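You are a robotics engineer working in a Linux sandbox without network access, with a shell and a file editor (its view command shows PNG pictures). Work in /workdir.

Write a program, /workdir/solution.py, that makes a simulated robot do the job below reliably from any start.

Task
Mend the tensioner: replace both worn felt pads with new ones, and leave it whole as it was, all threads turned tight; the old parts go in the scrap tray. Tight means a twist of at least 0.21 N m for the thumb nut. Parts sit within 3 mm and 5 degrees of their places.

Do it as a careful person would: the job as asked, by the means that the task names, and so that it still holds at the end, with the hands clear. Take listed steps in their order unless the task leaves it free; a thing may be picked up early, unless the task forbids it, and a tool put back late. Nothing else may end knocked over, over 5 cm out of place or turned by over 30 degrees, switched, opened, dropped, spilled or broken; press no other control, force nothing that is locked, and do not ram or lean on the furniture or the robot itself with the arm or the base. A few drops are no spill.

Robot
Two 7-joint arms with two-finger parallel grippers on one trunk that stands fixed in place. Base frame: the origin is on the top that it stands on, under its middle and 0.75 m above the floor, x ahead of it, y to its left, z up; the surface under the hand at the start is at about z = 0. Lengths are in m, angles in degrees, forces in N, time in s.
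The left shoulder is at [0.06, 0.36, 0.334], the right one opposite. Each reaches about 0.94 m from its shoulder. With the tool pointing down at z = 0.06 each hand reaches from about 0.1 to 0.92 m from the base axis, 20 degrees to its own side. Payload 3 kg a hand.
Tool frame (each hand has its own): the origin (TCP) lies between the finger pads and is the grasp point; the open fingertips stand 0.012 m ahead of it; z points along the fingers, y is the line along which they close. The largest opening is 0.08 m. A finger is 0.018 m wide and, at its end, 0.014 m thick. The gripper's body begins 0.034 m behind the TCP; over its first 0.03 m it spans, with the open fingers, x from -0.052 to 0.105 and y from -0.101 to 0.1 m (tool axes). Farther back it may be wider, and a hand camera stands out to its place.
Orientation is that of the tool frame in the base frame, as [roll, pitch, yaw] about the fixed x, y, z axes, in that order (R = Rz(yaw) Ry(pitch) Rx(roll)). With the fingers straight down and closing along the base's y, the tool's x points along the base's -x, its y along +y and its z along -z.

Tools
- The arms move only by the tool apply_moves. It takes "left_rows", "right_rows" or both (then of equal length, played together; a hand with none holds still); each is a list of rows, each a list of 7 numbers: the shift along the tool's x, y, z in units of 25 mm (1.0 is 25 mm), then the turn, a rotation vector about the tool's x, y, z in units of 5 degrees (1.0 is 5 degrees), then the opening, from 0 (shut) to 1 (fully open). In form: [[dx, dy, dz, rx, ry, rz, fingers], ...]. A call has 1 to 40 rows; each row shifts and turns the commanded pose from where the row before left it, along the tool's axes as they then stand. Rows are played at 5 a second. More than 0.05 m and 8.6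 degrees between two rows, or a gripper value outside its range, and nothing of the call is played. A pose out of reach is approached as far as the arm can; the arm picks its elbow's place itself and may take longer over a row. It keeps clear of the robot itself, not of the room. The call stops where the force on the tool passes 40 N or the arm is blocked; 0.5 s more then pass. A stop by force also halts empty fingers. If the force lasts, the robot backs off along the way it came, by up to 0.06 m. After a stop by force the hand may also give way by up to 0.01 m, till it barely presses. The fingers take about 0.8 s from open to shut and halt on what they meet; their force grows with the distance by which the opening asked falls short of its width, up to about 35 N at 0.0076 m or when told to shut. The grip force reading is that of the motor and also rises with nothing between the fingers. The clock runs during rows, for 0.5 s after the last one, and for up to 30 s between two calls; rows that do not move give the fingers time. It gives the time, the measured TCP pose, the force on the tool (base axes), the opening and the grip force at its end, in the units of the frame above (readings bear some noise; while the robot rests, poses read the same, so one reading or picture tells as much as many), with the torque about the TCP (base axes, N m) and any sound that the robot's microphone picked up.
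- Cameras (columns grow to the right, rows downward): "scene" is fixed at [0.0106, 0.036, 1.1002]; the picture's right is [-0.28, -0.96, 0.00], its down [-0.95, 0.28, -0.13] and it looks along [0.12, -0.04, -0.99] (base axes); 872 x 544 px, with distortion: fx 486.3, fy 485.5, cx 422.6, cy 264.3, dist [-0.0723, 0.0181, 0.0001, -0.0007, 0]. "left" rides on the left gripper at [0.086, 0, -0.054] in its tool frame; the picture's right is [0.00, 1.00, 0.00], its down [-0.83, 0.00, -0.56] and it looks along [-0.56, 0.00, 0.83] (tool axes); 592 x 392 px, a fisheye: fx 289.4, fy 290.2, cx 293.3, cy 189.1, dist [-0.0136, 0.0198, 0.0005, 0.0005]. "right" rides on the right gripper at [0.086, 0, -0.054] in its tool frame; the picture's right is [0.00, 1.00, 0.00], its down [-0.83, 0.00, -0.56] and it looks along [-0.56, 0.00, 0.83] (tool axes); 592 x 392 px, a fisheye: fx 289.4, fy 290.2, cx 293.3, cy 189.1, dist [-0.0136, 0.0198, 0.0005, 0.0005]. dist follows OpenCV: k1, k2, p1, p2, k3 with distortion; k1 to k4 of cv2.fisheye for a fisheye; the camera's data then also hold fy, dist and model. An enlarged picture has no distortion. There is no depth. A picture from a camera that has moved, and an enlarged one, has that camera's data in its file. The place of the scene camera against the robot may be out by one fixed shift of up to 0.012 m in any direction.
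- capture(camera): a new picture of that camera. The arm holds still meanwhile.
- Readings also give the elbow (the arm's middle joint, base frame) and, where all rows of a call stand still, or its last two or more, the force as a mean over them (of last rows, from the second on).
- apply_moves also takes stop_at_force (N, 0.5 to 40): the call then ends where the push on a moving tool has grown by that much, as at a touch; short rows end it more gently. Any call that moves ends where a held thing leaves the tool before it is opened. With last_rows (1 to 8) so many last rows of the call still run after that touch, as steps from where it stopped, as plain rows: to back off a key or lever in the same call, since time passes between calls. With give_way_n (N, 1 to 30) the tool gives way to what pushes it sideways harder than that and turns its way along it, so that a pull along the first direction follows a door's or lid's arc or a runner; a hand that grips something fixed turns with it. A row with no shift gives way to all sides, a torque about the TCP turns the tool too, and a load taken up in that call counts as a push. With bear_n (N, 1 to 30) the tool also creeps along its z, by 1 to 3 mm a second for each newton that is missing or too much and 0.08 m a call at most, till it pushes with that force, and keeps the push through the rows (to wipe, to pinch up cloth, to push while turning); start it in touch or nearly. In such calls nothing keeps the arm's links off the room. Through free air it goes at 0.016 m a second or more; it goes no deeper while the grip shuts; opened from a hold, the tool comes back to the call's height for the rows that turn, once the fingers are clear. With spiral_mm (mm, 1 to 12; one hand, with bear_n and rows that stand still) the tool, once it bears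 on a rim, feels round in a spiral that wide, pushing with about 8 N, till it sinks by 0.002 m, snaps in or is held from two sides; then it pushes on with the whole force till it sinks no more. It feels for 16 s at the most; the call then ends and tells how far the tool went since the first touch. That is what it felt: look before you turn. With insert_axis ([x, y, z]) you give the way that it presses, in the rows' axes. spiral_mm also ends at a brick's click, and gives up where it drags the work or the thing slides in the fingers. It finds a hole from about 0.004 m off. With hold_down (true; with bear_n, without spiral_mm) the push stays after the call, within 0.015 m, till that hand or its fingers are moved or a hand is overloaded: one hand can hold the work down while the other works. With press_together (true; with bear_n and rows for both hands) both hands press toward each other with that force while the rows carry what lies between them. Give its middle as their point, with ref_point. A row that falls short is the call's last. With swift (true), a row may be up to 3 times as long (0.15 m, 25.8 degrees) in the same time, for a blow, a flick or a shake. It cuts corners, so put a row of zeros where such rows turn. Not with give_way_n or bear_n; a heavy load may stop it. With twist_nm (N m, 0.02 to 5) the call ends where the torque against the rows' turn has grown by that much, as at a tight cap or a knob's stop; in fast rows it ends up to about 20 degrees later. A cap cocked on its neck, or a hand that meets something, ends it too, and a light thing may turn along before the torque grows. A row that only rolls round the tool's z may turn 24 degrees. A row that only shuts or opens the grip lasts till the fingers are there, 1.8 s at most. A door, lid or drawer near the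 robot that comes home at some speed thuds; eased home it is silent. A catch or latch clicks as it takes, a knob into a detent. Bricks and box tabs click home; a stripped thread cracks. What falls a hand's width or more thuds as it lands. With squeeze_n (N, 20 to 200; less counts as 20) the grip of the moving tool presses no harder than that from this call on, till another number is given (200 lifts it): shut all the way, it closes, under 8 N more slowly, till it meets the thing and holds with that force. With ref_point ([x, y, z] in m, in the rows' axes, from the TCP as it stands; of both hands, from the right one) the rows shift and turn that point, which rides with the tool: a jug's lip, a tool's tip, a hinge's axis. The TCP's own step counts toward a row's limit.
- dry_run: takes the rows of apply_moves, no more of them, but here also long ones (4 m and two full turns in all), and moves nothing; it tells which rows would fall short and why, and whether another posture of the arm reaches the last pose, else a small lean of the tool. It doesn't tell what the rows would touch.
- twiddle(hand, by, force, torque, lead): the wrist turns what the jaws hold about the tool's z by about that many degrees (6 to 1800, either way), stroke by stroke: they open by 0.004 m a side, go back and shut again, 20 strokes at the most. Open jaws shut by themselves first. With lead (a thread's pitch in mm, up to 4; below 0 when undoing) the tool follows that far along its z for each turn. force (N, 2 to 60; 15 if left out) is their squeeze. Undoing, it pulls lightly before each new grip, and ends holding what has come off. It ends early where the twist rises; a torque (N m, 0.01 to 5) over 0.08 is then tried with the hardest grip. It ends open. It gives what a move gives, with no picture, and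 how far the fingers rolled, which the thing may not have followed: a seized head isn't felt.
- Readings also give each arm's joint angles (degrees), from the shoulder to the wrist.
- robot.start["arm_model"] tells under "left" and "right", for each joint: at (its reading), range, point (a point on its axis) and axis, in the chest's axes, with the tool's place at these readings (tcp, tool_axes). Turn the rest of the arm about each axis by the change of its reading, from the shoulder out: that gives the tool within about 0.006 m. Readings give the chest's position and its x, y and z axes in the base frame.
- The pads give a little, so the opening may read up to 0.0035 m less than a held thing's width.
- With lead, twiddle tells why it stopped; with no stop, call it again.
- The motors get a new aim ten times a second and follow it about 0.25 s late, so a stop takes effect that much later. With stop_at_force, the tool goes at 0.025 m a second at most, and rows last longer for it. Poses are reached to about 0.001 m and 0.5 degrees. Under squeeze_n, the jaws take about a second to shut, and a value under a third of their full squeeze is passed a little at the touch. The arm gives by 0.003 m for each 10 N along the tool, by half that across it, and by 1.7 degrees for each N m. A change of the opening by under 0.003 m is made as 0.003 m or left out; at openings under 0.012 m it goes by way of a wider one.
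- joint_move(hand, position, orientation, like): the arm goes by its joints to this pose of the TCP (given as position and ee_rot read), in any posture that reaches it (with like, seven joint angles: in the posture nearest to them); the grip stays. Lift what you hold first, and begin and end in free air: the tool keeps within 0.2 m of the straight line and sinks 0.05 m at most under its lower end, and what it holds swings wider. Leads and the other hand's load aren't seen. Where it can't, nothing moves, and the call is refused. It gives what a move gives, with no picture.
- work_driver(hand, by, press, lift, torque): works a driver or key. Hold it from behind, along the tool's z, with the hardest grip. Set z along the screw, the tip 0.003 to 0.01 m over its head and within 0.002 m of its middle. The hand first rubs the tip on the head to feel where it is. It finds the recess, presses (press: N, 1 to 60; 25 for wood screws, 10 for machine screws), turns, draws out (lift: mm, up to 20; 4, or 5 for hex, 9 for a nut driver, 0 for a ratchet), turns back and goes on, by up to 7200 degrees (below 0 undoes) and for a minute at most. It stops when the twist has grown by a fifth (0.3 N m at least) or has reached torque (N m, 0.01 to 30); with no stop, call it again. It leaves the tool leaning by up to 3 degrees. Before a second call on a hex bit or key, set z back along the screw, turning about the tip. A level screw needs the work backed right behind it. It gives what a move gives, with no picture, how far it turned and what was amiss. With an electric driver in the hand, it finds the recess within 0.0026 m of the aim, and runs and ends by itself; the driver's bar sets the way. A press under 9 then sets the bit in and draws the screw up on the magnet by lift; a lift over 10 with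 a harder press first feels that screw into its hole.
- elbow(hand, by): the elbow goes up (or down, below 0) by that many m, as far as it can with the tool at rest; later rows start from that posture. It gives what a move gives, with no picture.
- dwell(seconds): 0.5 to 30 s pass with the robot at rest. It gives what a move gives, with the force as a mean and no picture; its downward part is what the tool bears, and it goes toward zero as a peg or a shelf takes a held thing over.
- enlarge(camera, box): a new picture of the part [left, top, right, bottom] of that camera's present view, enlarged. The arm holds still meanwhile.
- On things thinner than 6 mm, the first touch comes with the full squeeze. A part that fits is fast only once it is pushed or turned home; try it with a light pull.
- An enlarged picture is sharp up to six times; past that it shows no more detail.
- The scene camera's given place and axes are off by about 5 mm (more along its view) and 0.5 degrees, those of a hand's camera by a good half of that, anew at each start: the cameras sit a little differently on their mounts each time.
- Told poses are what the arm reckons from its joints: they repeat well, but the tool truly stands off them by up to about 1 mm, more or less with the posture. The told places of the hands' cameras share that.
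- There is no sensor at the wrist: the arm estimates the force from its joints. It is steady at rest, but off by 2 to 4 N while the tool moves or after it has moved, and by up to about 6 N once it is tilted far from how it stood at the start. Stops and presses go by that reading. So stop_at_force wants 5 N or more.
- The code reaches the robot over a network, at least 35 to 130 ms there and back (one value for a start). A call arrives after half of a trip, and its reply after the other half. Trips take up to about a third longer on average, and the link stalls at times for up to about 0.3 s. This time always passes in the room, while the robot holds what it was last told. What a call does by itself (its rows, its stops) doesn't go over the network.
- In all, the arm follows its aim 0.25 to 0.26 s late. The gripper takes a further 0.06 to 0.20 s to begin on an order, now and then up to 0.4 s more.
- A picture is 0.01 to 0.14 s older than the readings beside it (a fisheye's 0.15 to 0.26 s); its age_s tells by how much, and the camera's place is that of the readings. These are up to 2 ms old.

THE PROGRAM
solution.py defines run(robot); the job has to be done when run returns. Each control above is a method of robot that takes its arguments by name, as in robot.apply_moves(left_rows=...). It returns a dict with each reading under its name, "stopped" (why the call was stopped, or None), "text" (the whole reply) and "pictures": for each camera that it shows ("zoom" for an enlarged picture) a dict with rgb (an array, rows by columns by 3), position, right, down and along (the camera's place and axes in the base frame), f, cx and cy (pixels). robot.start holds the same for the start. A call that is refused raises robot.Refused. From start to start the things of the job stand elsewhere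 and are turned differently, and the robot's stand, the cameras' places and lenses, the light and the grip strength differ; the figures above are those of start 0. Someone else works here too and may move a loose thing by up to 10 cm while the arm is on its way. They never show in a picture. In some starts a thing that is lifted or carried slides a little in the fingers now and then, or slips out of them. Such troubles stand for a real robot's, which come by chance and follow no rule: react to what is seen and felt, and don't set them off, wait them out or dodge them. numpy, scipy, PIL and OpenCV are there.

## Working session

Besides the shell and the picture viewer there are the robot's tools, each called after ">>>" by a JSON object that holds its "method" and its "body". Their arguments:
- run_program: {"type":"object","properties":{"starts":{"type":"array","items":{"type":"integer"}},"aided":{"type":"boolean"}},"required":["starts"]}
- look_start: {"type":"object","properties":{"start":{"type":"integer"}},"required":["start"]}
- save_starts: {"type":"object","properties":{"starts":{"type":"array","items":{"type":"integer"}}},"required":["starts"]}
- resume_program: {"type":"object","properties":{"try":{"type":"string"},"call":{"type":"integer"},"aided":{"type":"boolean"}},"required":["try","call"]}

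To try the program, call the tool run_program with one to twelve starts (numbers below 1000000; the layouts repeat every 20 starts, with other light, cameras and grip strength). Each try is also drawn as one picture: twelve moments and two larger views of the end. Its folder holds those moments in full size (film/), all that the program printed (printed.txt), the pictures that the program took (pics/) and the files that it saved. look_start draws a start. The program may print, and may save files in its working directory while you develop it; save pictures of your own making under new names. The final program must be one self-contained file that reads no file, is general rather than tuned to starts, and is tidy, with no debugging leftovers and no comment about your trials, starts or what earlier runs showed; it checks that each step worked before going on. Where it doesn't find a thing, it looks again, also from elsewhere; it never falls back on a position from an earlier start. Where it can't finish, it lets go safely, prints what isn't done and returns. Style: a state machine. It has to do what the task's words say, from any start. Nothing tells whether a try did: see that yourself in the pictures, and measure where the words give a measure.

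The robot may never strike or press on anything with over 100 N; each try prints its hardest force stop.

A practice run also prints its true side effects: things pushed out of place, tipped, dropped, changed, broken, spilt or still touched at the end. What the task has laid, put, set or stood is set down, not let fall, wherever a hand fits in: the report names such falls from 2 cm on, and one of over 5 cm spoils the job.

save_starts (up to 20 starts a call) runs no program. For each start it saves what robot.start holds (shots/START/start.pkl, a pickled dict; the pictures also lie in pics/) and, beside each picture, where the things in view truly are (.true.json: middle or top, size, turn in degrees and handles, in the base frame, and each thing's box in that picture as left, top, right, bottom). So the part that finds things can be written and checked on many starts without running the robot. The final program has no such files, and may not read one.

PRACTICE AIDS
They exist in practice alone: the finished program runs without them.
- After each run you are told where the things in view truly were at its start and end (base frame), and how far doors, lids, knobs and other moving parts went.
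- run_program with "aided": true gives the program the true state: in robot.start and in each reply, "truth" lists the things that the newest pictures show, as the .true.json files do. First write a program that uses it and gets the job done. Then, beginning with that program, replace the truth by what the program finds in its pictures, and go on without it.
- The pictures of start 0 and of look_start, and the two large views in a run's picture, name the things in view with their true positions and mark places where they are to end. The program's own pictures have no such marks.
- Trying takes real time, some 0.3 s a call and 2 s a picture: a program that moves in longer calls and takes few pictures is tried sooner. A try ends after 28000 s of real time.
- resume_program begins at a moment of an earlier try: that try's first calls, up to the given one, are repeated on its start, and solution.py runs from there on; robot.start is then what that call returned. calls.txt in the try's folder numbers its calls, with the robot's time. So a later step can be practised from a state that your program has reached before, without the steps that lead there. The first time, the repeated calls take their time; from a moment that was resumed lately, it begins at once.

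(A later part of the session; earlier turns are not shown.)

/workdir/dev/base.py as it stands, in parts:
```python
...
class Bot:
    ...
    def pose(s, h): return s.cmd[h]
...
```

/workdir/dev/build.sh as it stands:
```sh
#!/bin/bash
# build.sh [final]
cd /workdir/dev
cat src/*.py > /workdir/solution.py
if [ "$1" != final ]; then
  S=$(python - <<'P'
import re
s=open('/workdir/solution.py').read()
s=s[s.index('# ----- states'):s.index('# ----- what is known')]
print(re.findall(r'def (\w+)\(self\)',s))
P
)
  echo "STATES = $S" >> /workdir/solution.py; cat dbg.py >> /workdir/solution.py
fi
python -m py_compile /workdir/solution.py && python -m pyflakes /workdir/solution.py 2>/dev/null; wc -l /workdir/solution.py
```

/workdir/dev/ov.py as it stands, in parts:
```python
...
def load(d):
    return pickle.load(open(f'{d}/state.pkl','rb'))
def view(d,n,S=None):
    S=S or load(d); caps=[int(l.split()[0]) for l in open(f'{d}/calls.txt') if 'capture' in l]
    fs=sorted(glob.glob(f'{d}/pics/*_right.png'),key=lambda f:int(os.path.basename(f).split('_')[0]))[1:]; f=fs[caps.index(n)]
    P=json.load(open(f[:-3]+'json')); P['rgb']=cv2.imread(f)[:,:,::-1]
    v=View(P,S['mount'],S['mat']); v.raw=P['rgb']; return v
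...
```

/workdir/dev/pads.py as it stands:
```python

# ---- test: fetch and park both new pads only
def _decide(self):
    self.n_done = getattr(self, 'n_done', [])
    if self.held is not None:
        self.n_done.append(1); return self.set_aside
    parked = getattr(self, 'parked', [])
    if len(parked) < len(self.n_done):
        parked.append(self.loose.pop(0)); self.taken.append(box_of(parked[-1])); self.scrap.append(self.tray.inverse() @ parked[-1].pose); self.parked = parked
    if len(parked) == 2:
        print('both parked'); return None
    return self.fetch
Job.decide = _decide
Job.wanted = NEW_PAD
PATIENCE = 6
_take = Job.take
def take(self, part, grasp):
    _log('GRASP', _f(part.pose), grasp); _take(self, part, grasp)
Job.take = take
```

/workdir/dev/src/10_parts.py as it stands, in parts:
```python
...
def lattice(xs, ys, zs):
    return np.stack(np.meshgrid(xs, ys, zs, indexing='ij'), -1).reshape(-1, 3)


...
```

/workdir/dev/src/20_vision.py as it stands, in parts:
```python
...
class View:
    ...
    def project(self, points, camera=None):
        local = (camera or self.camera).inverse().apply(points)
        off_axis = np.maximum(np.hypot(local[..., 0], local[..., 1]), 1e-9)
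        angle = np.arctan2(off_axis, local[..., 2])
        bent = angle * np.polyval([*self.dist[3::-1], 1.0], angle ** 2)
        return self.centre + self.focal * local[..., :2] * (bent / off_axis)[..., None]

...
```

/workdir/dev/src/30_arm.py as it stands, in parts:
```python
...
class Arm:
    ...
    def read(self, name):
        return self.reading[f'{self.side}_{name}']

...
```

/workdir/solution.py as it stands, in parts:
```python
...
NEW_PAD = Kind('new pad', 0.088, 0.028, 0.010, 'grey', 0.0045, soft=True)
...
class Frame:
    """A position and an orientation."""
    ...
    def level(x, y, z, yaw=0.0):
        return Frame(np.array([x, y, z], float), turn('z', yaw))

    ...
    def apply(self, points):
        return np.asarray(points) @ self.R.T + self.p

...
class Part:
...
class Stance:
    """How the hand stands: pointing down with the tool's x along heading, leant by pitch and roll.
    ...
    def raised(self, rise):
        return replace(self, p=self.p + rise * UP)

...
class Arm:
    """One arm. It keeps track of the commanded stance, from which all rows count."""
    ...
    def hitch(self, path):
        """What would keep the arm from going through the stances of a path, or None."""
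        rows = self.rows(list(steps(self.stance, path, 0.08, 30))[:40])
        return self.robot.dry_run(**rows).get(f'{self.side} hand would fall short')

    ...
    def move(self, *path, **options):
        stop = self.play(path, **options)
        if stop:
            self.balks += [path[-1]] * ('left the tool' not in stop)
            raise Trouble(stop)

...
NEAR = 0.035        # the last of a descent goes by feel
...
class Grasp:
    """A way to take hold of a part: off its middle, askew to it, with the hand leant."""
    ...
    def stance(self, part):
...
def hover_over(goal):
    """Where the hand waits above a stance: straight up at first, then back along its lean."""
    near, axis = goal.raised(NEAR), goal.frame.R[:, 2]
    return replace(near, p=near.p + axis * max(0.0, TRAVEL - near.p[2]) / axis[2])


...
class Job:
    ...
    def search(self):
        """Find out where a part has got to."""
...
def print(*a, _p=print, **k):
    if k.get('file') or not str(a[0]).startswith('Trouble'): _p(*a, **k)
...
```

>>> {"method": "run_program", "body": {"starts": [440,460,446,457], "aided": true}}

```text
start 440: the program ran to its end; ended at 38 s after 29 calls; force stops 0; side effects: none; picture: runs/033_start440/film.png
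truly, at the start (base frame, m): felt pad middle [0.059, 0.227, 0.005], turned -160.0 degrees; felt pad middle [0.285, 0.264, 0.005], turned -146.0 degrees; pressure plate middle [0.287, 0.08, 0.052], turned -90.0 degrees; wire guard middle [0.287, 0.08, 0.06], turned -90.0 degrees; thumb nut middle [0.287, 0.112, 0.072], turned -90.0 degrees; thumb nut middle [0.287, 0.048, 0.072], turned -90.0 degrees; worn felt pad middle [0.287, 0.08, 0.033], turned -90.0 degrees; worn felt pad middle [0.287, 0.08, 0.043], turned -90.0 degrees; scrap tray top [0.307, -0.21, 0.004], turned -90.0 degrees; leaflet middle [0.542, 0.116, 0.133], turned -90.0 degrees; stock carton middle [0.647, -0.44, 0.05], turned -87.0 degrees
truly, at the end (base frame, m): felt pad middle [0.059, 0.227, 0.005], turned -160.0 degrees; felt pad middle [0.285, 0.264, 0.005], turned -146.0 degrees; pressure plate middle [0.287, 0.08, 0.052], turned -90.0 degrees; wire guard middle [0.287, 0.08, 0.06], turned -90.0 degrees; thumb nut middle [0.287, 0.112, 0.072], turned -90.0 degrees; thumb nut middle [0.287, 0.048, 0.072], turned -90.0 degrees; worn felt pad middle [0.287, 0.08, 0.033], turned -90.0 degrees; worn felt pad middle [0.287, 0.08, 0.043], turned -90.0 degrees; scrap tray top [0.307, -0.21, 0.004], turned -90.0 degrees; leaflet middle [0.542, 0.116, 0.133], turned -90.0 degrees
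    return _wrapfunc(a, 'clip', a_min, a_max, out=out, **kwargs)
    return bound(*args, **kwds)
RecursionError: maximum recursion depth exceeded

start 460: the program ran to its end; ended at 37 s after 29 calls; force stops 0; side effects: none; picture: runs/033_start460/film.png
truly, at the start (base frame, m): felt pad middle [0.059, 0.227, 0.005], turned -160.0 degrees; felt pad middle [0.285, 0.264, 0.005], turned -146.0 degrees; wire guard middle [0.287, 0.08, 0.06], turned -90.0 degrees; thumb nut middle [0.287, 0.112, 0.072], turned -90.0 degrees; thumb nut middle [0.287, 0.048, 0.072], turned -90.0 degrees; worn felt pad middle [0.287, 0.08, 0.033], turned -90.0 degrees; worn felt pad middle [0.287, 0.08, 0.043], turned -90.0 degrees; scrap tray top [0.307, -0.21, 0.004], turned -90.0 degrees; leaflet middle [0.542, 0.116, 0.133], turned -90.0 degrees; scrap tray middle [0.307, -0.21, 0.014], turned -90.0 degrees
truly, at the end (base frame, m): felt pad middle [0.059, 0.227, 0.005], turned -160.0 degrees; felt pad middle [0.285, 0.264, 0.005], turned -146.0 degrees; wire guard middle [0.287, 0.08, 0.06], turned -90.0 degrees; worn felt pad middle [0.287, 0.08, 0.033], turned -90.0 degrees; worn felt pad middle [0.287, 0.08, 0.043], turned -90.0 degrees; leaflet middle [0.542, 0.116, 0.133], turned -90.0 degrees
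    return _wrapfunc(a, 'clip', a_min, a_max, out=out, **kwargs)
    return bound(*args, **kwds)
RecursionError: maximum recursion depth exceeded

start 446: the program ran to its end; ended at 40 s after 29 calls; force stops 0; side effects: none; picture: runs/033_start446/film.png
truly, at the start (base frame, m): felt pad middle [0.383, 0.369, 0.005], turned -66.0 degrees; felt pad middle [0.163, 0.22, 0.005], turned 10.0 degrees; pressure plate middle [0.287, 0.18, 0.052], turned -90.0 degrees; wire guard middle [0.287, 0.18, 0.06], turned -90.0 degrees; thumb nut middle [0.287, 0.212, 0.072], turned -90.0 degrees; thumb nut middle [0.287, 0.148, 0.072], turned -90.0 degrees; worn felt pad middle [0.287, 0.18, 0.033], turned -90.0 degrees; worn felt pad middle [0.287, 0.18, 0.043], turned -90.0 degrees; scrap tray top [0.307, -0.11, 0.004], turned -90.0 degrees; leaflet middle [0.56, 0.287, 0.133], turned -91.0 degrees; scrap tray middle [0.307, -0.11, 0.014], turned -90.0 degrees
truly, at the end (base frame, m): felt pad middle [0.383, 0.369, 0.005], turned -66.0 degrees; felt pad middle [0.163, 0.22, 0.005], turned 10.0 degrees; pressure plate middle [0.287, 0.18, 0.052], turned -90.0 degrees; wire guard middle [0.287, 0.18, 0.06], turned -90.0 degrees; thumb nut middle [0.287, 0.212, 0.072], turned -90.0 degrees; thumb nut middle [0.287, 0.148, 0.072], turned -90.0 degrees; worn felt pad middle [0.287, 0.18, 0.033], turned -90.0 degrees; worn felt pad middle [0.287, 0.18, 0.043], turned -90.0 degrees; scrap tray top [0.307, -0.11, 0.004], turned -90.0 degrees; leaflet middle [0.56, 0.287, 0.133], turned -91.0 degrees
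    return _wrapfunc(a, 'clip', a_min, a_max, out=out, **kwargs)
    return bound(*args, **kwds)
RecursionError: maximum recursion depth exceeded

start 457: the program ran to its end; ended at 41 s after 55 calls; force stops 0; side effects: none; picture: runs/033_start457/film.png
truly, at the start (base frame, m): felt pad middle [0.17, 0.25, 0.005], turned 20.0 degrees; felt pad middle [0.3, 0.326, 0.005], turned -28.0 degrees; pressure plate middle [0.287, 0.08, 0.052], turned -90.0 degrees; wire guard middle [0.287, 0.08, 0.06], turned -90.0 degrees; thumb nut middle [0.287, 0.112, 0.072], turned -90.0 degrees; thumb nut middle [0.287, 0.048, 0.072], turned -90.0 degrees; worn felt pad middle [0.287, 0.08, 0.033], turned -90.0 degrees; worn felt pad middle [0.287, 0.08, 0.043], turned -90.0 degrees; scrap tray top [0.307, -0.21, 0.004], turned -90.0 degrees; leaflet middle [0.556, 0.031, 0.133], turned -81.0 degrees; stock carton middle [0.647, -0.44, 0.05], turned -87.0 degrees
truly, at the end (base frame, m): felt pad middle [0.17, 0.25, 0.005], turned 20.0 degrees; felt pad middle [0.3, 0.326, 0.005], turned -28.0 degrees; pressure plate middle [0.287, 0.08, 0.052], turned -90.0 degrees; wire guard middle [0.287, 0.08, 0.06], turned -90.0 degrees; thumb nut middle [0.287, 0.112, 0.072], turned -90.0 degrees; thumb nut middle [0.287, 0.048, 0.072], turned -90.0 degrees; worn felt pad middle [0.287, 0.08, 0.033], turned -90.0 degrees; worn felt pad middle [0.287, 0.08, 0.043], turned -90.0 degrees; leaflet middle [0.556, 0.031, 0.133], turned -81.0 degrees
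    return _wrapfunc(a, 'clip', a_min, a_max, out=out, **kwargs)
    return bound(*args, **kwds)
RecursionError: maximum recursion depth exceeded
```

```bash
cd /workdir; sed -i '/^_take = Job.take/,$d' dev/pads.py; sed -i 's/^    parked = getattr/    if self.astray: return self.search\n&/' dev/pads.py; dev/build.sh; cat dev/pads.py >> solution.py
```

```text
1975 /workdir/solution.py
```

>>> {"method": "run_program", "body": {"starts": [440,460,446], "aided": true}}

```text
start 440: the program ran to its end; ended at 526 s after 532 calls; force stops 0; side effects: none; picture: runs/034_start440/film.png
truly, at the start (base frame, m): felt pad middle [0.059, 0.227, 0.005], turned -160.0 degrees; felt pad middle [0.285, 0.264, 0.005], turned -146.0 degrees; pressure plate middle [0.287, 0.08, 0.052], turned -90.0 degrees; wire guard middle [0.287, 0.08, 0.06], turned -90.0 degrees; thumb nut middle [0.287, 0.112, 0.072], turned -90.0 degrees; thumb nut middle [0.287, 0.048, 0.072], turned -90.0 degrees; worn felt pad middle [0.287, 0.08, 0.033], turned -90.0 degrees; worn felt pad middle [0.287, 0.08, 0.043], turned -90.0 degrees; scrap tray top [0.307, -0.21, 0.004], turned -90.0 degrees; leaflet middle [0.542, 0.116, 0.133], turned -90.0 degrees; stock carton middle [0.647, -0.44, 0.05], turned -87.0 degrees
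truly, at the end (base frame, m): felt pad middle [0.103, 0.253, 0.005], turned -154.0 degrees; felt pad middle [0.164, 0.12, 0.005], turned -180.0 degrees; pressure plate middle [0.287, 0.08, 0.052], turned -90.0 degrees; wire guard middle [0.287, 0.08, 0.06], turned -90.0 degrees; thumb nut middle [0.287, 0.112, 0.072], turned -90.0 degrees; thumb nut middle [0.287, 0.048, 0.072], turned -90.0 degrees; worn felt pad middle [0.287, 0.08, 0.033], turned -90.0 degrees; worn felt pad middle [0.287, 0.08, 0.043], turned -90.0 degrees; scrap tray top [0.307, -0.21, 0.004], turned -90.0 degrees
Not finished. On the studs: worn pad, worn pad, pressure plate, wire guard; thumb nuts: to undo and to undo; worn pads in the tray: 1 of 2.

start 460: the program ran to its end; ended at 537 s after 606 calls; force stops 0; side effects: none; picture: runs/034_start460/film.png
truly, at the start (base frame, m): felt pad middle [0.059, 0.227, 0.005], turned -160.0 degrees; felt pad middle [0.285, 0.264, 0.005], turned -146.0 degrees; wire guard middle [0.287, 0.08, 0.06], turned -90.0 degrees; thumb nut middle [0.287, 0.112, 0.072], turned -90.0 degrees; thumb nut middle [0.287, 0.048, 0.072], turned -90.0 degrees; worn felt pad middle [0.287, 0.08, 0.033], turned -90.0 degrees; worn felt pad middle [0.287, 0.08, 0.043], turned -90.0 degrees; scrap tray top [0.307, -0.21, 0.004], turned -90.0 degrees; leaflet middle [0.542, 0.116, 0.133], turned -90.0 degrees; scrap tray middle [0.307, -0.21, 0.014], turned -90.0 degrees
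truly, at the end (base frame, m): felt pad middle [0.11, 0.256, 0.005], turned -152.0 degrees; felt pad middle [0.165, 0.12, 0.005], turned -180.0 degrees; pressure plate middle [0.287, 0.08, 0.052], turned -90.0 degrees; wire guard middle [0.287, 0.08, 0.06], turned -90.0 degrees; thumb nut middle [0.287, 0.112, 0.072], turned -90.0 degrees; thumb nut middle [0.287, 0.048, 0.072], turned -90.0 degrees; worn felt pad middle [0.287, 0.08, 0.033], turned -90.0 degrees; worn felt pad middle [0.287, 0.08, 0.043], turned -90.0 degrees; scrap tray top [0.307, -0.21, 0.004], turned -90.0 degrees
Not finished. On the studs: worn pad, worn pad, pressure plate, wire guard; thumb nuts: to undo and to undo; worn pads in the tray: 1 of 2.

start 446: the program ran to its end; ended at 100 s after 85 calls; force stops 0; side effects: none; picture: runs/034_start446/film.png
truly, at the start (base frame, m): felt pad middle [0.383, 0.369, 0.005], turned -66.0 degrees; felt pad middle [0.163, 0.22, 0.005], turned 10.0 degrees; pressure plate middle [0.287, 0.18, 0.052], turned -90.0 degrees; wire guard middle [0.287, 0.18, 0.06], turned -90.0 degrees; thumb nut middle [0.287, 0.212, 0.072], turned -90.0 degrees; thumb nut middle [0.287, 0.148, 0.072], turned -90.0 degrees; worn felt pad middle [0.287, 0.18, 0.033], turned -90.0 degrees; worn felt pad middle [0.287, 0.18, 0.043], turned -90.0 degrees; scrap tray top [0.307, -0.11, 0.004], turned -90.0 degrees; leaflet middle [0.56, 0.287, 0.133], turned -91.0 degrees; scrap tray middle [0.307, -0.11, 0.014], turned -90.0 degrees
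truly, at the end (base frame, m): felt pad middle [0.223, 0.017, 0.005], turned 1.0 degrees; felt pad middle [0.164, 0.134, 0.005], turned 8.0 degrees; pressure plate middle [0.287, 0.18, 0.052], turned -90.0 degrees; wire guard middle [0.287, 0.18, 0.06], turned -90.0 degrees; thumb nut middle [0.287, 0.212, 0.072], turned -90.0 degrees; thumb nut middle [0.287, 0.148, 0.072], turned -90.0 degrees; worn felt pad middle [0.287, 0.18, 0.033], turned -90.0 degrees; worn felt pad middle [0.287, 0.18, 0.043], turned -90.0 degrees; scrap tray top [0.307, -0.11, 0.004], turned -90.0 degrees; scrap tray middle [0.307, -0.11, 0.014], turned -90.0 degrees; leaflet middle [0.56, 0.287, 0.133], turned -91.0 degrees
both parked
```

```bash
cd /workdir; grep -E "SEARCH|TROUBLE|take|STATE (shove|fetch)|stop_at_force': (20|6)" runs/034_start440/log.txt | sed -E "s/held None.*//; s/\{'right_rows': //; s/F \[.*op/op/" | cut -c1-140 | head -40; grep -c dry runs/034_start440/log.txt; grep "  dry" runs/034_start440/log.txt | cut -c12-100 | sed -E 's/^[0-9]* //; s/[0-9.]+/N/g' | sort | uniq -c | sort -rn | head -5; ls runs/034_start440/pics | tail -3
```

```text
STATE fetch call 21 t26 
  take new pad tilt 0 Grasp(along=0, skew=0, pitch=0, flip=0, depth=0, play=0.016)
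TROUBLE fetch 36 stopped in row 5 (right hand): the held thing left the tool; the commanded pose is now the measured one
  SEARCH new pad [44, 48, 52, 56, 60] sure 0.72 [285.0, 263.0, 5.0] tilt 180 bearing -147
STATE fetch call 60 t65 
  take new pad tilt 0 Grasp(along=0, skew=0, pitch=0, flip=0, depth=0, play=0.016)
   83 t101.0 12, 'stop_at_force': 6.0} [165.1, 118.9, 13.7] [-179.8, -0.2, -179.7] op 0.0265 2.7 : the force on the tool changed by as much 
STATE fetch call 87 t104 
STATE shove call 93 t104 
  SEARCH new pad [97, 101, 105, 109, 118] sure 0.70 [60.0, 227.0, 5.0] tilt 3 bearing 20
   132 t142.1 12, 'stop_at_force': 6.0} [-0.2, 205.9, 16.9] [-179.9, 0.0, -115.4] op 0.0 34.0  
   133 t146.6 20, 'stop_at_force': 20} [77.8, 201.7, 17.3] [180.0, 0.0, -115.4] op 0.0 34.0  
  SEARCH new pad [139, 143, 147, 151, 160] sure 0.70 [93.0, 248.0, 6.0] tilt 2 bearing 26
STATE fetch call 160 t167 
STATE shove call 162 t167 
  SEARCH new pad [166, 170, 175, 179, 183] sure 0.67 [93.0, 248.0, 6.0] tilt 178 bearing 26
   186 t205.7 12, 'stop_at_force': 6.0} [36.3, 220.3, 18.7] [179.8, 20.0, -64.0] op 0.0 32.0  
   187 t207.3 20, 'stop_at_force': 20} [50.0, 221.8, 19.0] [179.8, 20.0, -64.0] op 0.0 32.6  
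   188 t208.4 17, 'stop_at_force': 20} [53.8, 220.7, 15.7] [-179.8, 19.7, -63.9] op 0.0 32.4  
   189 t209.4 16, 'stop_at_force': 20} [53.7, 220.7, 15.7] [-179.8, 19.7, -63.8] op 0.0 32.3  
   190 t210.3 16, 'stop_at_force': 20} [53.7, 220.7, 15.7] [-179.8, 19.7, -63.8] op 0.0 32.4  
  SEARCH new pad [196, 200, 204, 209, 213] sure 0.69 [103.0, 252.0, 7.0] tilt 3 bearing 25
STATE fetch call 213 t234 
STATE shove call 213 t234 
  SEARCH new pad [217, 221, 226, 230, 234] sure 0.71 [103.0, 252.0, 6.0] tilt 178 bearing -155
TROUBLE shove 246 there is no room for the hand
  SEARCH new pad [254, 258, 262, 267, 271] sure 0.70 [104.0, 252.0, 6.0] tilt 2 bearing -154
STATE fetch call 271 t286 
STATE shove call 271 t286 
  SEARCH new pad [275, 279, 284, 288, 292] sure 0.70 [104.0, 252.0, 7.0] tilt 177 bearing -154
TROUBLE shove 304 there is no room for the hand
  SEARCH new pad [312, 316, 320, 325, 329] sure 0.68 [103.0, 252.0, 6.0] tilt 2 bearing -154
STATE fetch call 329 t338 
STATE shove call 329 t338 
  SEARCH new pad [333, 337, 342, 346, 350] sure 0.69 [103.0, 253.0, 5.0] tilt 2 bearing -154
TROUBLE shove 360 there is no room for the hand
  SEARCH new pad [368, 372, 376, 381, 385] sure 0.72 [104.0, 252.0, 7.0] tilt 2 bearing -155
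STATE fetch call 385 t389 
STATE shove call 385 t389 
  SEARCH new pad [389, 393, 398, 402, 406] sure 0.70 [103.0, 253.0, 5.0] tilt 177 bearing -154
145
     37 (row N: the arm would meet the robot's body; short by N m and N degrees; no clear p
     35 (row N: the arm would meet the robot's body; short by N m and N degrees; no clear 
     12 (row N: the arm would meet the other arm; short by N m and N degrees; no clear pos
      7 (row N: the arm would meet the other arm; short by N m and N degrees; another postu
      6 (row N: the arm would meet the other arm; short by N m and N degrees; another post
559_right.png
563_right.json
563_right.png
```

```bash
cd /workdir; ls -d runs/*_start0 runs/*_start[1-4][02468]0 | tr '\n' ' '; echo; for d in runs/*_start0 runs/*_start[1-4][02468]0; do [ -f $d/log.txt ] && grep -H "GRASP\|take new" $d/log.txt | cut -c1-150 | head -3; done | tail -12; awk '/STATE fetch call 87/{f=1} f{print} /STATE shove/{exit}' runs/034_start440/log.txt | grep dry | cut -c1-120; python - <<'E'
import cv2,numpy as np
ims=[cv2.imread(f'/workdir/runs/034_start440/pics/{n:03d}_right.png') for n in (97,101,105,109,118,213)]
cv2.imwrite('/tmp/a.png',cv2.resize(np.vstack([np.hstack(ims[:3]),np.hstack(ims[3:])]),None,fx=.8,fy=.8))
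E
```

```text
runs/003_start0 runs/004_start0 runs/005_start0 runs/006_start0 runs/007_start0 runs/014_start100 runs/017_start0 runs/019_start0 runs/021_start0 runs/022_start0 runs/023_start0 runs/024_start300 runs/026_start400 runs/027_start420 runs/029_start420 runs/030_start420 runs/031_start420 runs/033_start440 runs/033_start460 runs/034_start440 runs/034_start460 
runs/019_start0/log.txt:GRASP (284.7 264.9 10.0|0.0 0.0 -145.9) Grasp(along=0, skew=0, pitch=0, flip=0)
runs/022_start0/log.txt:GRASP (284.4 265.1 10.0|0.0 0.0 -145.8) Grasp(along=0, skew=0, pitch=0, flip=0)
runs/026_start400/log.txt:  take new pad tilt 0 Grasp(along=0, skew=0, pitch=0, flip=0, depth=0, play=0.016)
runs/033_start440/log.txt:GRASP (285.3 263.5 10.0|0.0 0.0 -146.5) Grasp(along=0, skew=0, pitch=0, flip=0, depth=0, play=0.016)
runs/033_start440/log.txt:  take new pad tilt 0 Grasp(along=0, skew=0, pitch=0, flip=0, depth=0, play=0.016)
runs/033_start440/log.txt:  take new pad tilt 0 Grasp(along=0, skew=0, pitch=0, flip=0, depth=0, play=0.016)
runs/033_start460/log.txt:GRASP (284.8 264.2 10.0|0.0 0.0 -146.2) Grasp(along=0, skew=0, pitch=0, flip=0, depth=0, play=0.016)
runs/033_start460/log.txt:  take new pad tilt 0 Grasp(along=0, skew=0, pitch=0, flip=0, depth=0, play=0.016)
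runs/033_start460/log.txt:  take new pad tilt 0 Grasp(along=0, skew=0, pitch=0, flip=0, depth=0, play=0.016)
runs/034_start440/log.txt:  take new pad tilt 0 Grasp(along=0, skew=0, pitch=0, flip=0, depth=0, play=0.016)
runs/034_start440/log.txt:  take new pad tilt 0 Grasp(along=0, skew=0, pitch=0, flip=0, depth=0, play=0.016)
runs/034_start460/log.txt:  take new pad tilt 0 Grasp(along=0, skew=0, pitch=0, flip=0, depth=0, play=0.016)
STATE fetch call 87 t104 held None ['worn', 'worn', 'pressure', 'wire'] ['to undo', 'to undo'] [13, 13] loose [('new pad
   dry 88 (row 4: the arm would meet the robot's body; short by 0.03 m and 0.0 degrees; no clear pos
   dry 89 (row 6: the arm would meet the other arm; short by 0.043 m and 20.0 degrees; no clear post
   dry 90 (row 4: the arm would meet the robot's body; short by 0.012 m and 0.0 degrees; no clear po
   dry 91 (row 6: the arm would meet the robot's body; short by 0.017 m and 7.0 degrees; no clear po
   dry 92 (row 4: the arm would meet the robot's body; short by 0.023 m and 0.0 degrees; no clear po
   dry 93 (row 7: the arm would meet the robot's body; short by 0.042 m and 0.0 degrees; no clear po
STATE shove call 93 t104 held None ['worn', 'worn', 'pressure', 'wire'] ['to undo', 'to undo'] [13, 13] loose [('new pad[ WARN:0@0.008] global loadsave.cpp:275 findDecoder imread_('/workdir/runs/034_start440/pics/097_right.png'): can't open/read file: check file path/integrity
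[ WARN:0@0.008] global loadsave.cpp:275 findDecoder imread_('/workdir/runs/034_start440/pics/101_right.png'): can't open/read file: check file path/integrity
[ WARN:0@0.008] global loadsave.cpp:275 findDecoder imread_('/workdir/runs/034_start440/pics/105_right.png'): can't open/read file: check file path/integrity
[ WARN:0@0.008] global loadsave.cpp:275 findDecoder imread_('/workdir/runs/034_start440/pics/109_right.png'): can't open/read file: check file path/integrity
[ WARN:0@0.015] global loadsave.cpp:275 findDecoder imread_('/workdir/runs/034_start440/pics/213_right.png'): can't open/read file: check file path/integrity
Traceback (most recent call last):
  File "<stdin>", line 3, in <module>
ValueError: all the input arrays must have same number of dimensions, but the array at index 0 has 1 dimension(s) and the array at index 1 has 3 dimension(s)
```

```bash
cd /workdir; ls runs/034_start440/pics | grep png | sed 's/_right.png//' | tr '\n' ' ' | cut -c1-250; echo; cat dev/ov.py | head -30; cat runs/024_start300/printed.txt | tail -3; grep -E "STATE (fetch|shove|drag)|TROUBLE" runs/024_start300/log.txt | cut -c1-100 | head
```

```text
000_left.png 000 000_scene.png 007 011 014 018 021 025 030 033 052 057 061 066 070 076 079 093 103 114 118 123 127 137 161 166 170 174 184 191 195 201 205 209 224 229 233 238 243 247 252 257 261 265 286 290 294 300 304 309 313 318 322 326 347 351 355

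# ov.py rundir out cols cell [n or n:kindprefix]...   overlays of logged sightings
import pickle,glob,sys,json,os
for f in sorted(glob.glob('/workdir/dev/src/[0-4]*.py')): exec(open(f).read())
KINDS={k.name:k for k in (NUT,GUARD,PLATE,NEW_PAD,WORN_PAD,TRAY)}
def kind_of(s):
    k=KINDS[s['kind']]; return replace(k,width=s.get('w',k.width)) if k.soft else k
def load(d):
    return pickle.load(open(f'{d}/state.pkl','rb'))
def view(d,n,S=None):
    S=S or load(d); caps=[int(l.split()[0]) for l in open(f'{d}/calls.txt') if 'capture' in l]
    fs=sorted(glob.glob(f'{d}/pics/*_right.png'),key=lambda f:int(os.path.basename(f).split('_')[0]))[1:]; f=fs[caps.index(n)]
    P=json.load(open(f[:-3]+'json')); P['rgb']=cv2.imread(f)[:,:,::-1]
    v=View(P,S['mount'],S['mat']); v.raw=P['rgb']; return v
def draw(v,kind,pose,up=(),s=3,pad=25):
    e=Edges(v,kind,pose,2.5,up); im=cv2.resize(v.raw[:,:,::-1],None,fx=s,fy=s,interpolation=cv2.INTER_CUBIC).copy()
    if len(e.pixels)==0: return im
    o,t=e.peaks()
    for p,oo,tt in zip(e.pixels,o,t): cv2.circle(im,tuple(((p+.5)*s-.5).round().astype(int).tolist()),2,(0,0,255) if abs(oo)>1 or tt<.2 else (255,0,0),-1)
    m=(e.pixels.min(0)+e.pixels.max(0))/2; h=np.ptp(e.pixels,axis=0).max()/2+pad
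    a=np.maximum((m-h)*s,0).astype(int); b=((m+h)*s).astype(int)
    return im[a[1]:b[1],a[0]:b[0]]
def sheet(ims,out,cols,cell):
    rows=[]
    ims2=[]
    for im,t in ims:
        k=cell/max(im.shape[:2]); im=cv2.resize(im,None,fx=k,fy=k,interpolation=cv2.INTER_AREA)[:cell,:cell].copy(); cv2.putText(im,t,(4,14),0,.45,(255,0,255),1); ims2.append(im)
    for i in range(0,len(ims2),cols):
        r=ims2[i:i+cols]; o=np.zeros((max(x.shape[0] for x in r),cell*cols,3),np.uint8)
        for j,x in enumerate(r): o[:x.shape[0],j*cell:j*cell+x.shape[1]]=x
        rows.append(o)
Not finished. On the studs: new pad; thumb nuts: off and off; worn pads in the tray: 2 of 2.
STATE fetch call 194 t341 held None [] ['off', 'off'] [-1, -1] loose [('pressure plate', [120.0, 105
STATE fetch call 220 t374 held None ['new'] ['off', 'off'] [-1, -1] loose [('pressure plate', [120.0
TROUBLE fetch 255 the fingers did not shut on the new pad
STATE fetch call 259 t403 held None ['new'] ['off', 'off'] [-1, -1] loose [('pressure plate', [120.0
STATE fetch call 275 t406 held None ['new'] ['off', 'off'] [-1, -1] loose [('pressure plate', [120.0
TROUBLE fetch 275 there is no room for the hand
STATE fetch call 279 t410 held None ['new'] ['off', 'off'] [-1, -1] loose [('pressure plate', [120.0
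TROUBLE fetch 307 what is sought is nowhere in sight
STATE fetch call 311 t447 held None ['new'] ['off', 'off'] [-1, -1] loose [('pressure plate', [120.0
STATE fetch call 319 t454 held None ['new'] ['off', 'off'] [-1, -1] loose [('pressure plate', [120.0
```

```bash
cd /workdir; python - <<'E'
exec(open('/workdir/dev/ov.py').read().split("if __name__")[0])
d='/workdir/runs/034_start440'; S=load(d); ims=[]
for n in (97,101,105,109,118,213):
    v=view(d,n,S); im=v.raw[:,:,::-1].copy(); ims.append(im)
v=view(d,105,S); xs,ys=np.arange(.25,-.12,-.001),np.arange(.45,-.1,-.001); G=lattice(xs,ys,[0.005]).reshape(len(xs),len(ys),3)
pl=[]
for n in (97,109):
    v=view(d,n,S); o=cv2.remap(v.raw[:,:,::-1].copy(),np.float32(v.project(G)),None,1)
    for x in np.arange(-.1,.25,.05):
        for y in np.arange(-.05,.45,.05): cv2.circle(o,(int((.45-y)*1000),int((.25-x)*1000)),2,(0,0,255) if abs(x)<.01 or abs(y)<.01 else (255,255,0),-1)
    pl.append(cv2.resize(o,(592,392)))
cv2.imwrite('/tmp/a.png',cv2.resize(np.vstack([np.hstack([ims[0],ims[3],ims[5]]),np.hstack([ims[2],*pl])]),None,fx=.85,fy=.85))
E
```

```text
(no output)
```

View /tmp/a.png

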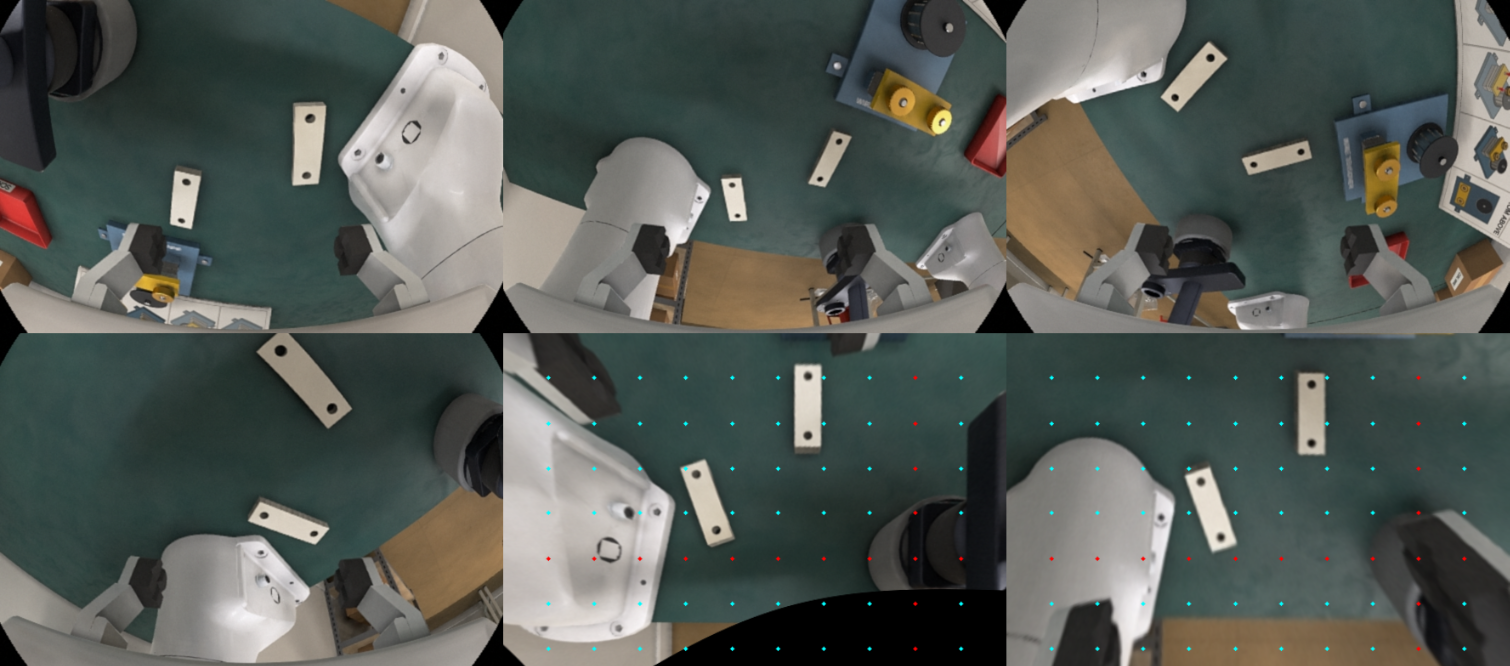

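```bash
cd /workdir; dev/build.sh final; cat >> solution.py <<'E'
def run(robot):
    arm = Arm(robot, 'right'); arm.move(Stance(np.array([.13, .14, .13]), -90))
    part = Part(NEW_PAD, Frame.level(.059, .227, .01, 20))
    def code(s):
        h = arm.hitch([hover_over(s), s.raised(NEAR), s])
        if h is None: return ' ok'
        import re
        return ('B' if 'body' in h else 'A' if 'other arm' in h else 'R') + '%02d' % min(99, 1000 * float(re.search(r'short by ([\d.]+)', h).group(1)))
    for name, pt in (('side-30', part.pose.apply([-.03, .030, .006])), ('side0', part.pose.apply([0, .030, .006])), ('top-25', part.pose.apply([-.025, 0, .014])), ('top0', part.pose.apply([0, 0, .014])), ('front', part.pose.apply([.064, 0, .006]))):
        for pitch in (-20, 0, 25):
            print(name, pitch, ' '.join(code(Stance(pt, h, pitch, 0, 0)) for h in (-160, -115, -90, -70, -25, 20, 65, 90)))
    for along in (-.035, 0):
        for skew in (0, 30, 45, -45):
            print('grasp', along, skew, ' '.join(code(Grasp(along, skew, p, f).stance(part)) if f == 0 else code(Grasp(-along, skew, p, f).stance(part)) for f in (0, 180) for p in (-19, 0, 19, 35)))
E
```

```text
1891 /workdir/solution.py
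```

>>> {"method": "resume_program", "body": {"try": "034_start440", "call": 87, "aided": true}}

```text
start 440: the program ran to its end; ended at 119 s after 185 calls; force stops 0; side effects: none; picture: runs/035_start440/film.png
truly, at the start (base frame, m): felt pad middle [0.059, 0.227, 0.005], turned -160.0 degrees; felt pad middle [0.285, 0.264, 0.005], turned -146.0 degrees; pressure plate middle [0.287, 0.08, 0.052], turned -90.0 degrees; wire guard middle [0.287, 0.08, 0.06], turned -90.0 degrees; thumb nut middle [0.287, 0.112, 0.072], turned -90.0 degrees; thumb nut middle [0.287, 0.048, 0.072], turned -90.0 degrees; worn felt pad middle [0.287, 0.08, 0.033], turned -90.0 degrees; worn felt pad middle [0.287, 0.08, 0.043], turned -90.0 degrees; scrap tray top [0.307, -0.21, 0.004], turned -90.0 degrees; leaflet middle [0.542, 0.116, 0.133], turned -90.0 degrees; stock carton middle [0.647, -0.44, 0.05], turned -87.0 degrees
truly, at the end (base frame, m): felt pad middle [0.059, 0.227, 0.005], turned -160.0 degrees; felt pad middle [0.164, 0.12, 0.005], turned -180.0 degrees; pressure plate middle [0.287, 0.08, 0.052], turned -90.0 degrees; wire guard middle [0.287, 0.08, 0.06], turned -90.0 degrees; thumb nut middle [0.287, 0.112, 0.072], turned -90.0 degrees; thumb nut middle [0.287, 0.048, 0.072], turned -90.0 degrees; worn felt pad middle [0.287, 0.08, 0.033], turned -90.0 degrees; worn felt pad middle [0.287, 0.08, 0.043], turned -90.0 degrees; scrap tray top [0.307, -0.21, 0.004], turned -90.0 degrees; leaflet middle [0.542, 0.116, 0.133], turned -90.0 degrees; scrap tray middle [0.307, -0.21, 0.014], turned -90.0 degrees
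side-30 -20 B41 B49 B44 B57 B31 B05 B07 A25
side-30 0 B45 A36 A34 A34 B52 A30 A26 A03
side-30 25 B27 A34 A43 A47 A47 A23 B24 A38
side0 -20 B44 B07 B49 B67 B29 B30 B06 B24
side0 0 B10 A31 A31 A29 B47 B28 A25 A05
side0 25 B32 A82 A40 A44 A43 A20 A09 A65
top-25 -20 B08  ok  ok  ok B09 B15 A16 A08
top-25 0 B21 B48 B48 B48 B27 A11 A03 A22
top-25 25 A10 A61 A03 A05 A30 B16 B10 B10
top0 -20 B16 B22 B11 B22 B09 B14 B16 A10
top0 0 B32 B48 B48 B48 B24 B12 A07 A08
top0 25 A14 A55 A70 A05 A27 A27 B10 A14
front -20 B36 B75 B44 B40 B44 B05 B14 B10
front 0 B07 B24 B69 B57 B11 B07 A09 A11
front 25 A22 A61 A68 A71 A23 A22 B14 A24
grasp -0.035 0 B16 A09 B05 A18 B15 B12 A34 B21
grasp -0.035 30 B12 A16 B15 B08 B11 B59 A43 A20
grasp -0.035 45 A16 A12 B25 B15  ok B59 A55 A08
grasp -0.035 -45 B08 B26 A21 A22 B20 A10 B05 B03
grasp 0 0 B14 B12 A21 A21 B16 B32 A04 B20
grasp 0 30 B12 A22 B36 B13 B36 B07 A35 A21
grasp 0 45 B17 A07 A39 B02 B25 B59 A45 A05
grasp 0 -45 B08 B24 A17 A19 B04 A17 A09 B03
```

```bash
cd /workdir; ls; ls dev dev/src; wc -l dev/src/*; cat dev/build.sh
```

```text
__pycache__
dev
pics
runs
shots
solution.py
start0
dev:
base.py
build.sh
cal014.pkl
dbg.py
dr.sh
e1.py
e10.py
e2.py
e3.py
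e4.py
e5.py
e6.py
e7.py
e8.py
e9.py
fk.py
jg.sh
juggle.py
log.sh
mont.py
ov.py
pads.py
sm.sh
src
src_v1
src_v2
st.sh
stats.py
sub.py
sv.py
t1.py
t_cal.py
t_carve.py
t_find.py
t_g.py
t_hand.py
t_ik.py
t_mask.py
t_plan.py
t_search.py
t_steep.py
t_tray.py
t_true.py

dev/src:
00_head.py
10_parts.py
20_vision.py
25_find.py
27_locate.py
30_arm.py
40_bench.py
45_plan.py
50_job.py
   13 dev/src/00_head.py
  148 dev/src/10_parts.py
  221 dev/src/20_vision.py
  144 dev/src/25_find.py
  135 dev/src/27_locate.py
  178 dev/src/30_arm.py
  168 dev/src/40_bench.py
  198 dev/src/45_plan.py
  686 dev/src/50_job.py
 1891 total
#!/bin/bash
# build.sh [final]
cd /workdir/dev
cat src/*.py > /workdir/solution.py
if [ "$1" != final ]; then
  S=$(python - <<'P'
import re
s=open('/workdir/solution.py').read()
s=s[s.index('# ----- states'):s.index('# ----- what is known')]
print(re.findall(r'def (\w+)\(self\)',s))
P
)
  echo "STATES = $S" >> /workdir/solution.py; cat dbg.py >> /workdir/solution.py
fi
python -m py_compile /workdir/solution.py && python -m pyflakes /workdir/solution.py 2>/dev/null; wc -l /workdir/solution.py
```

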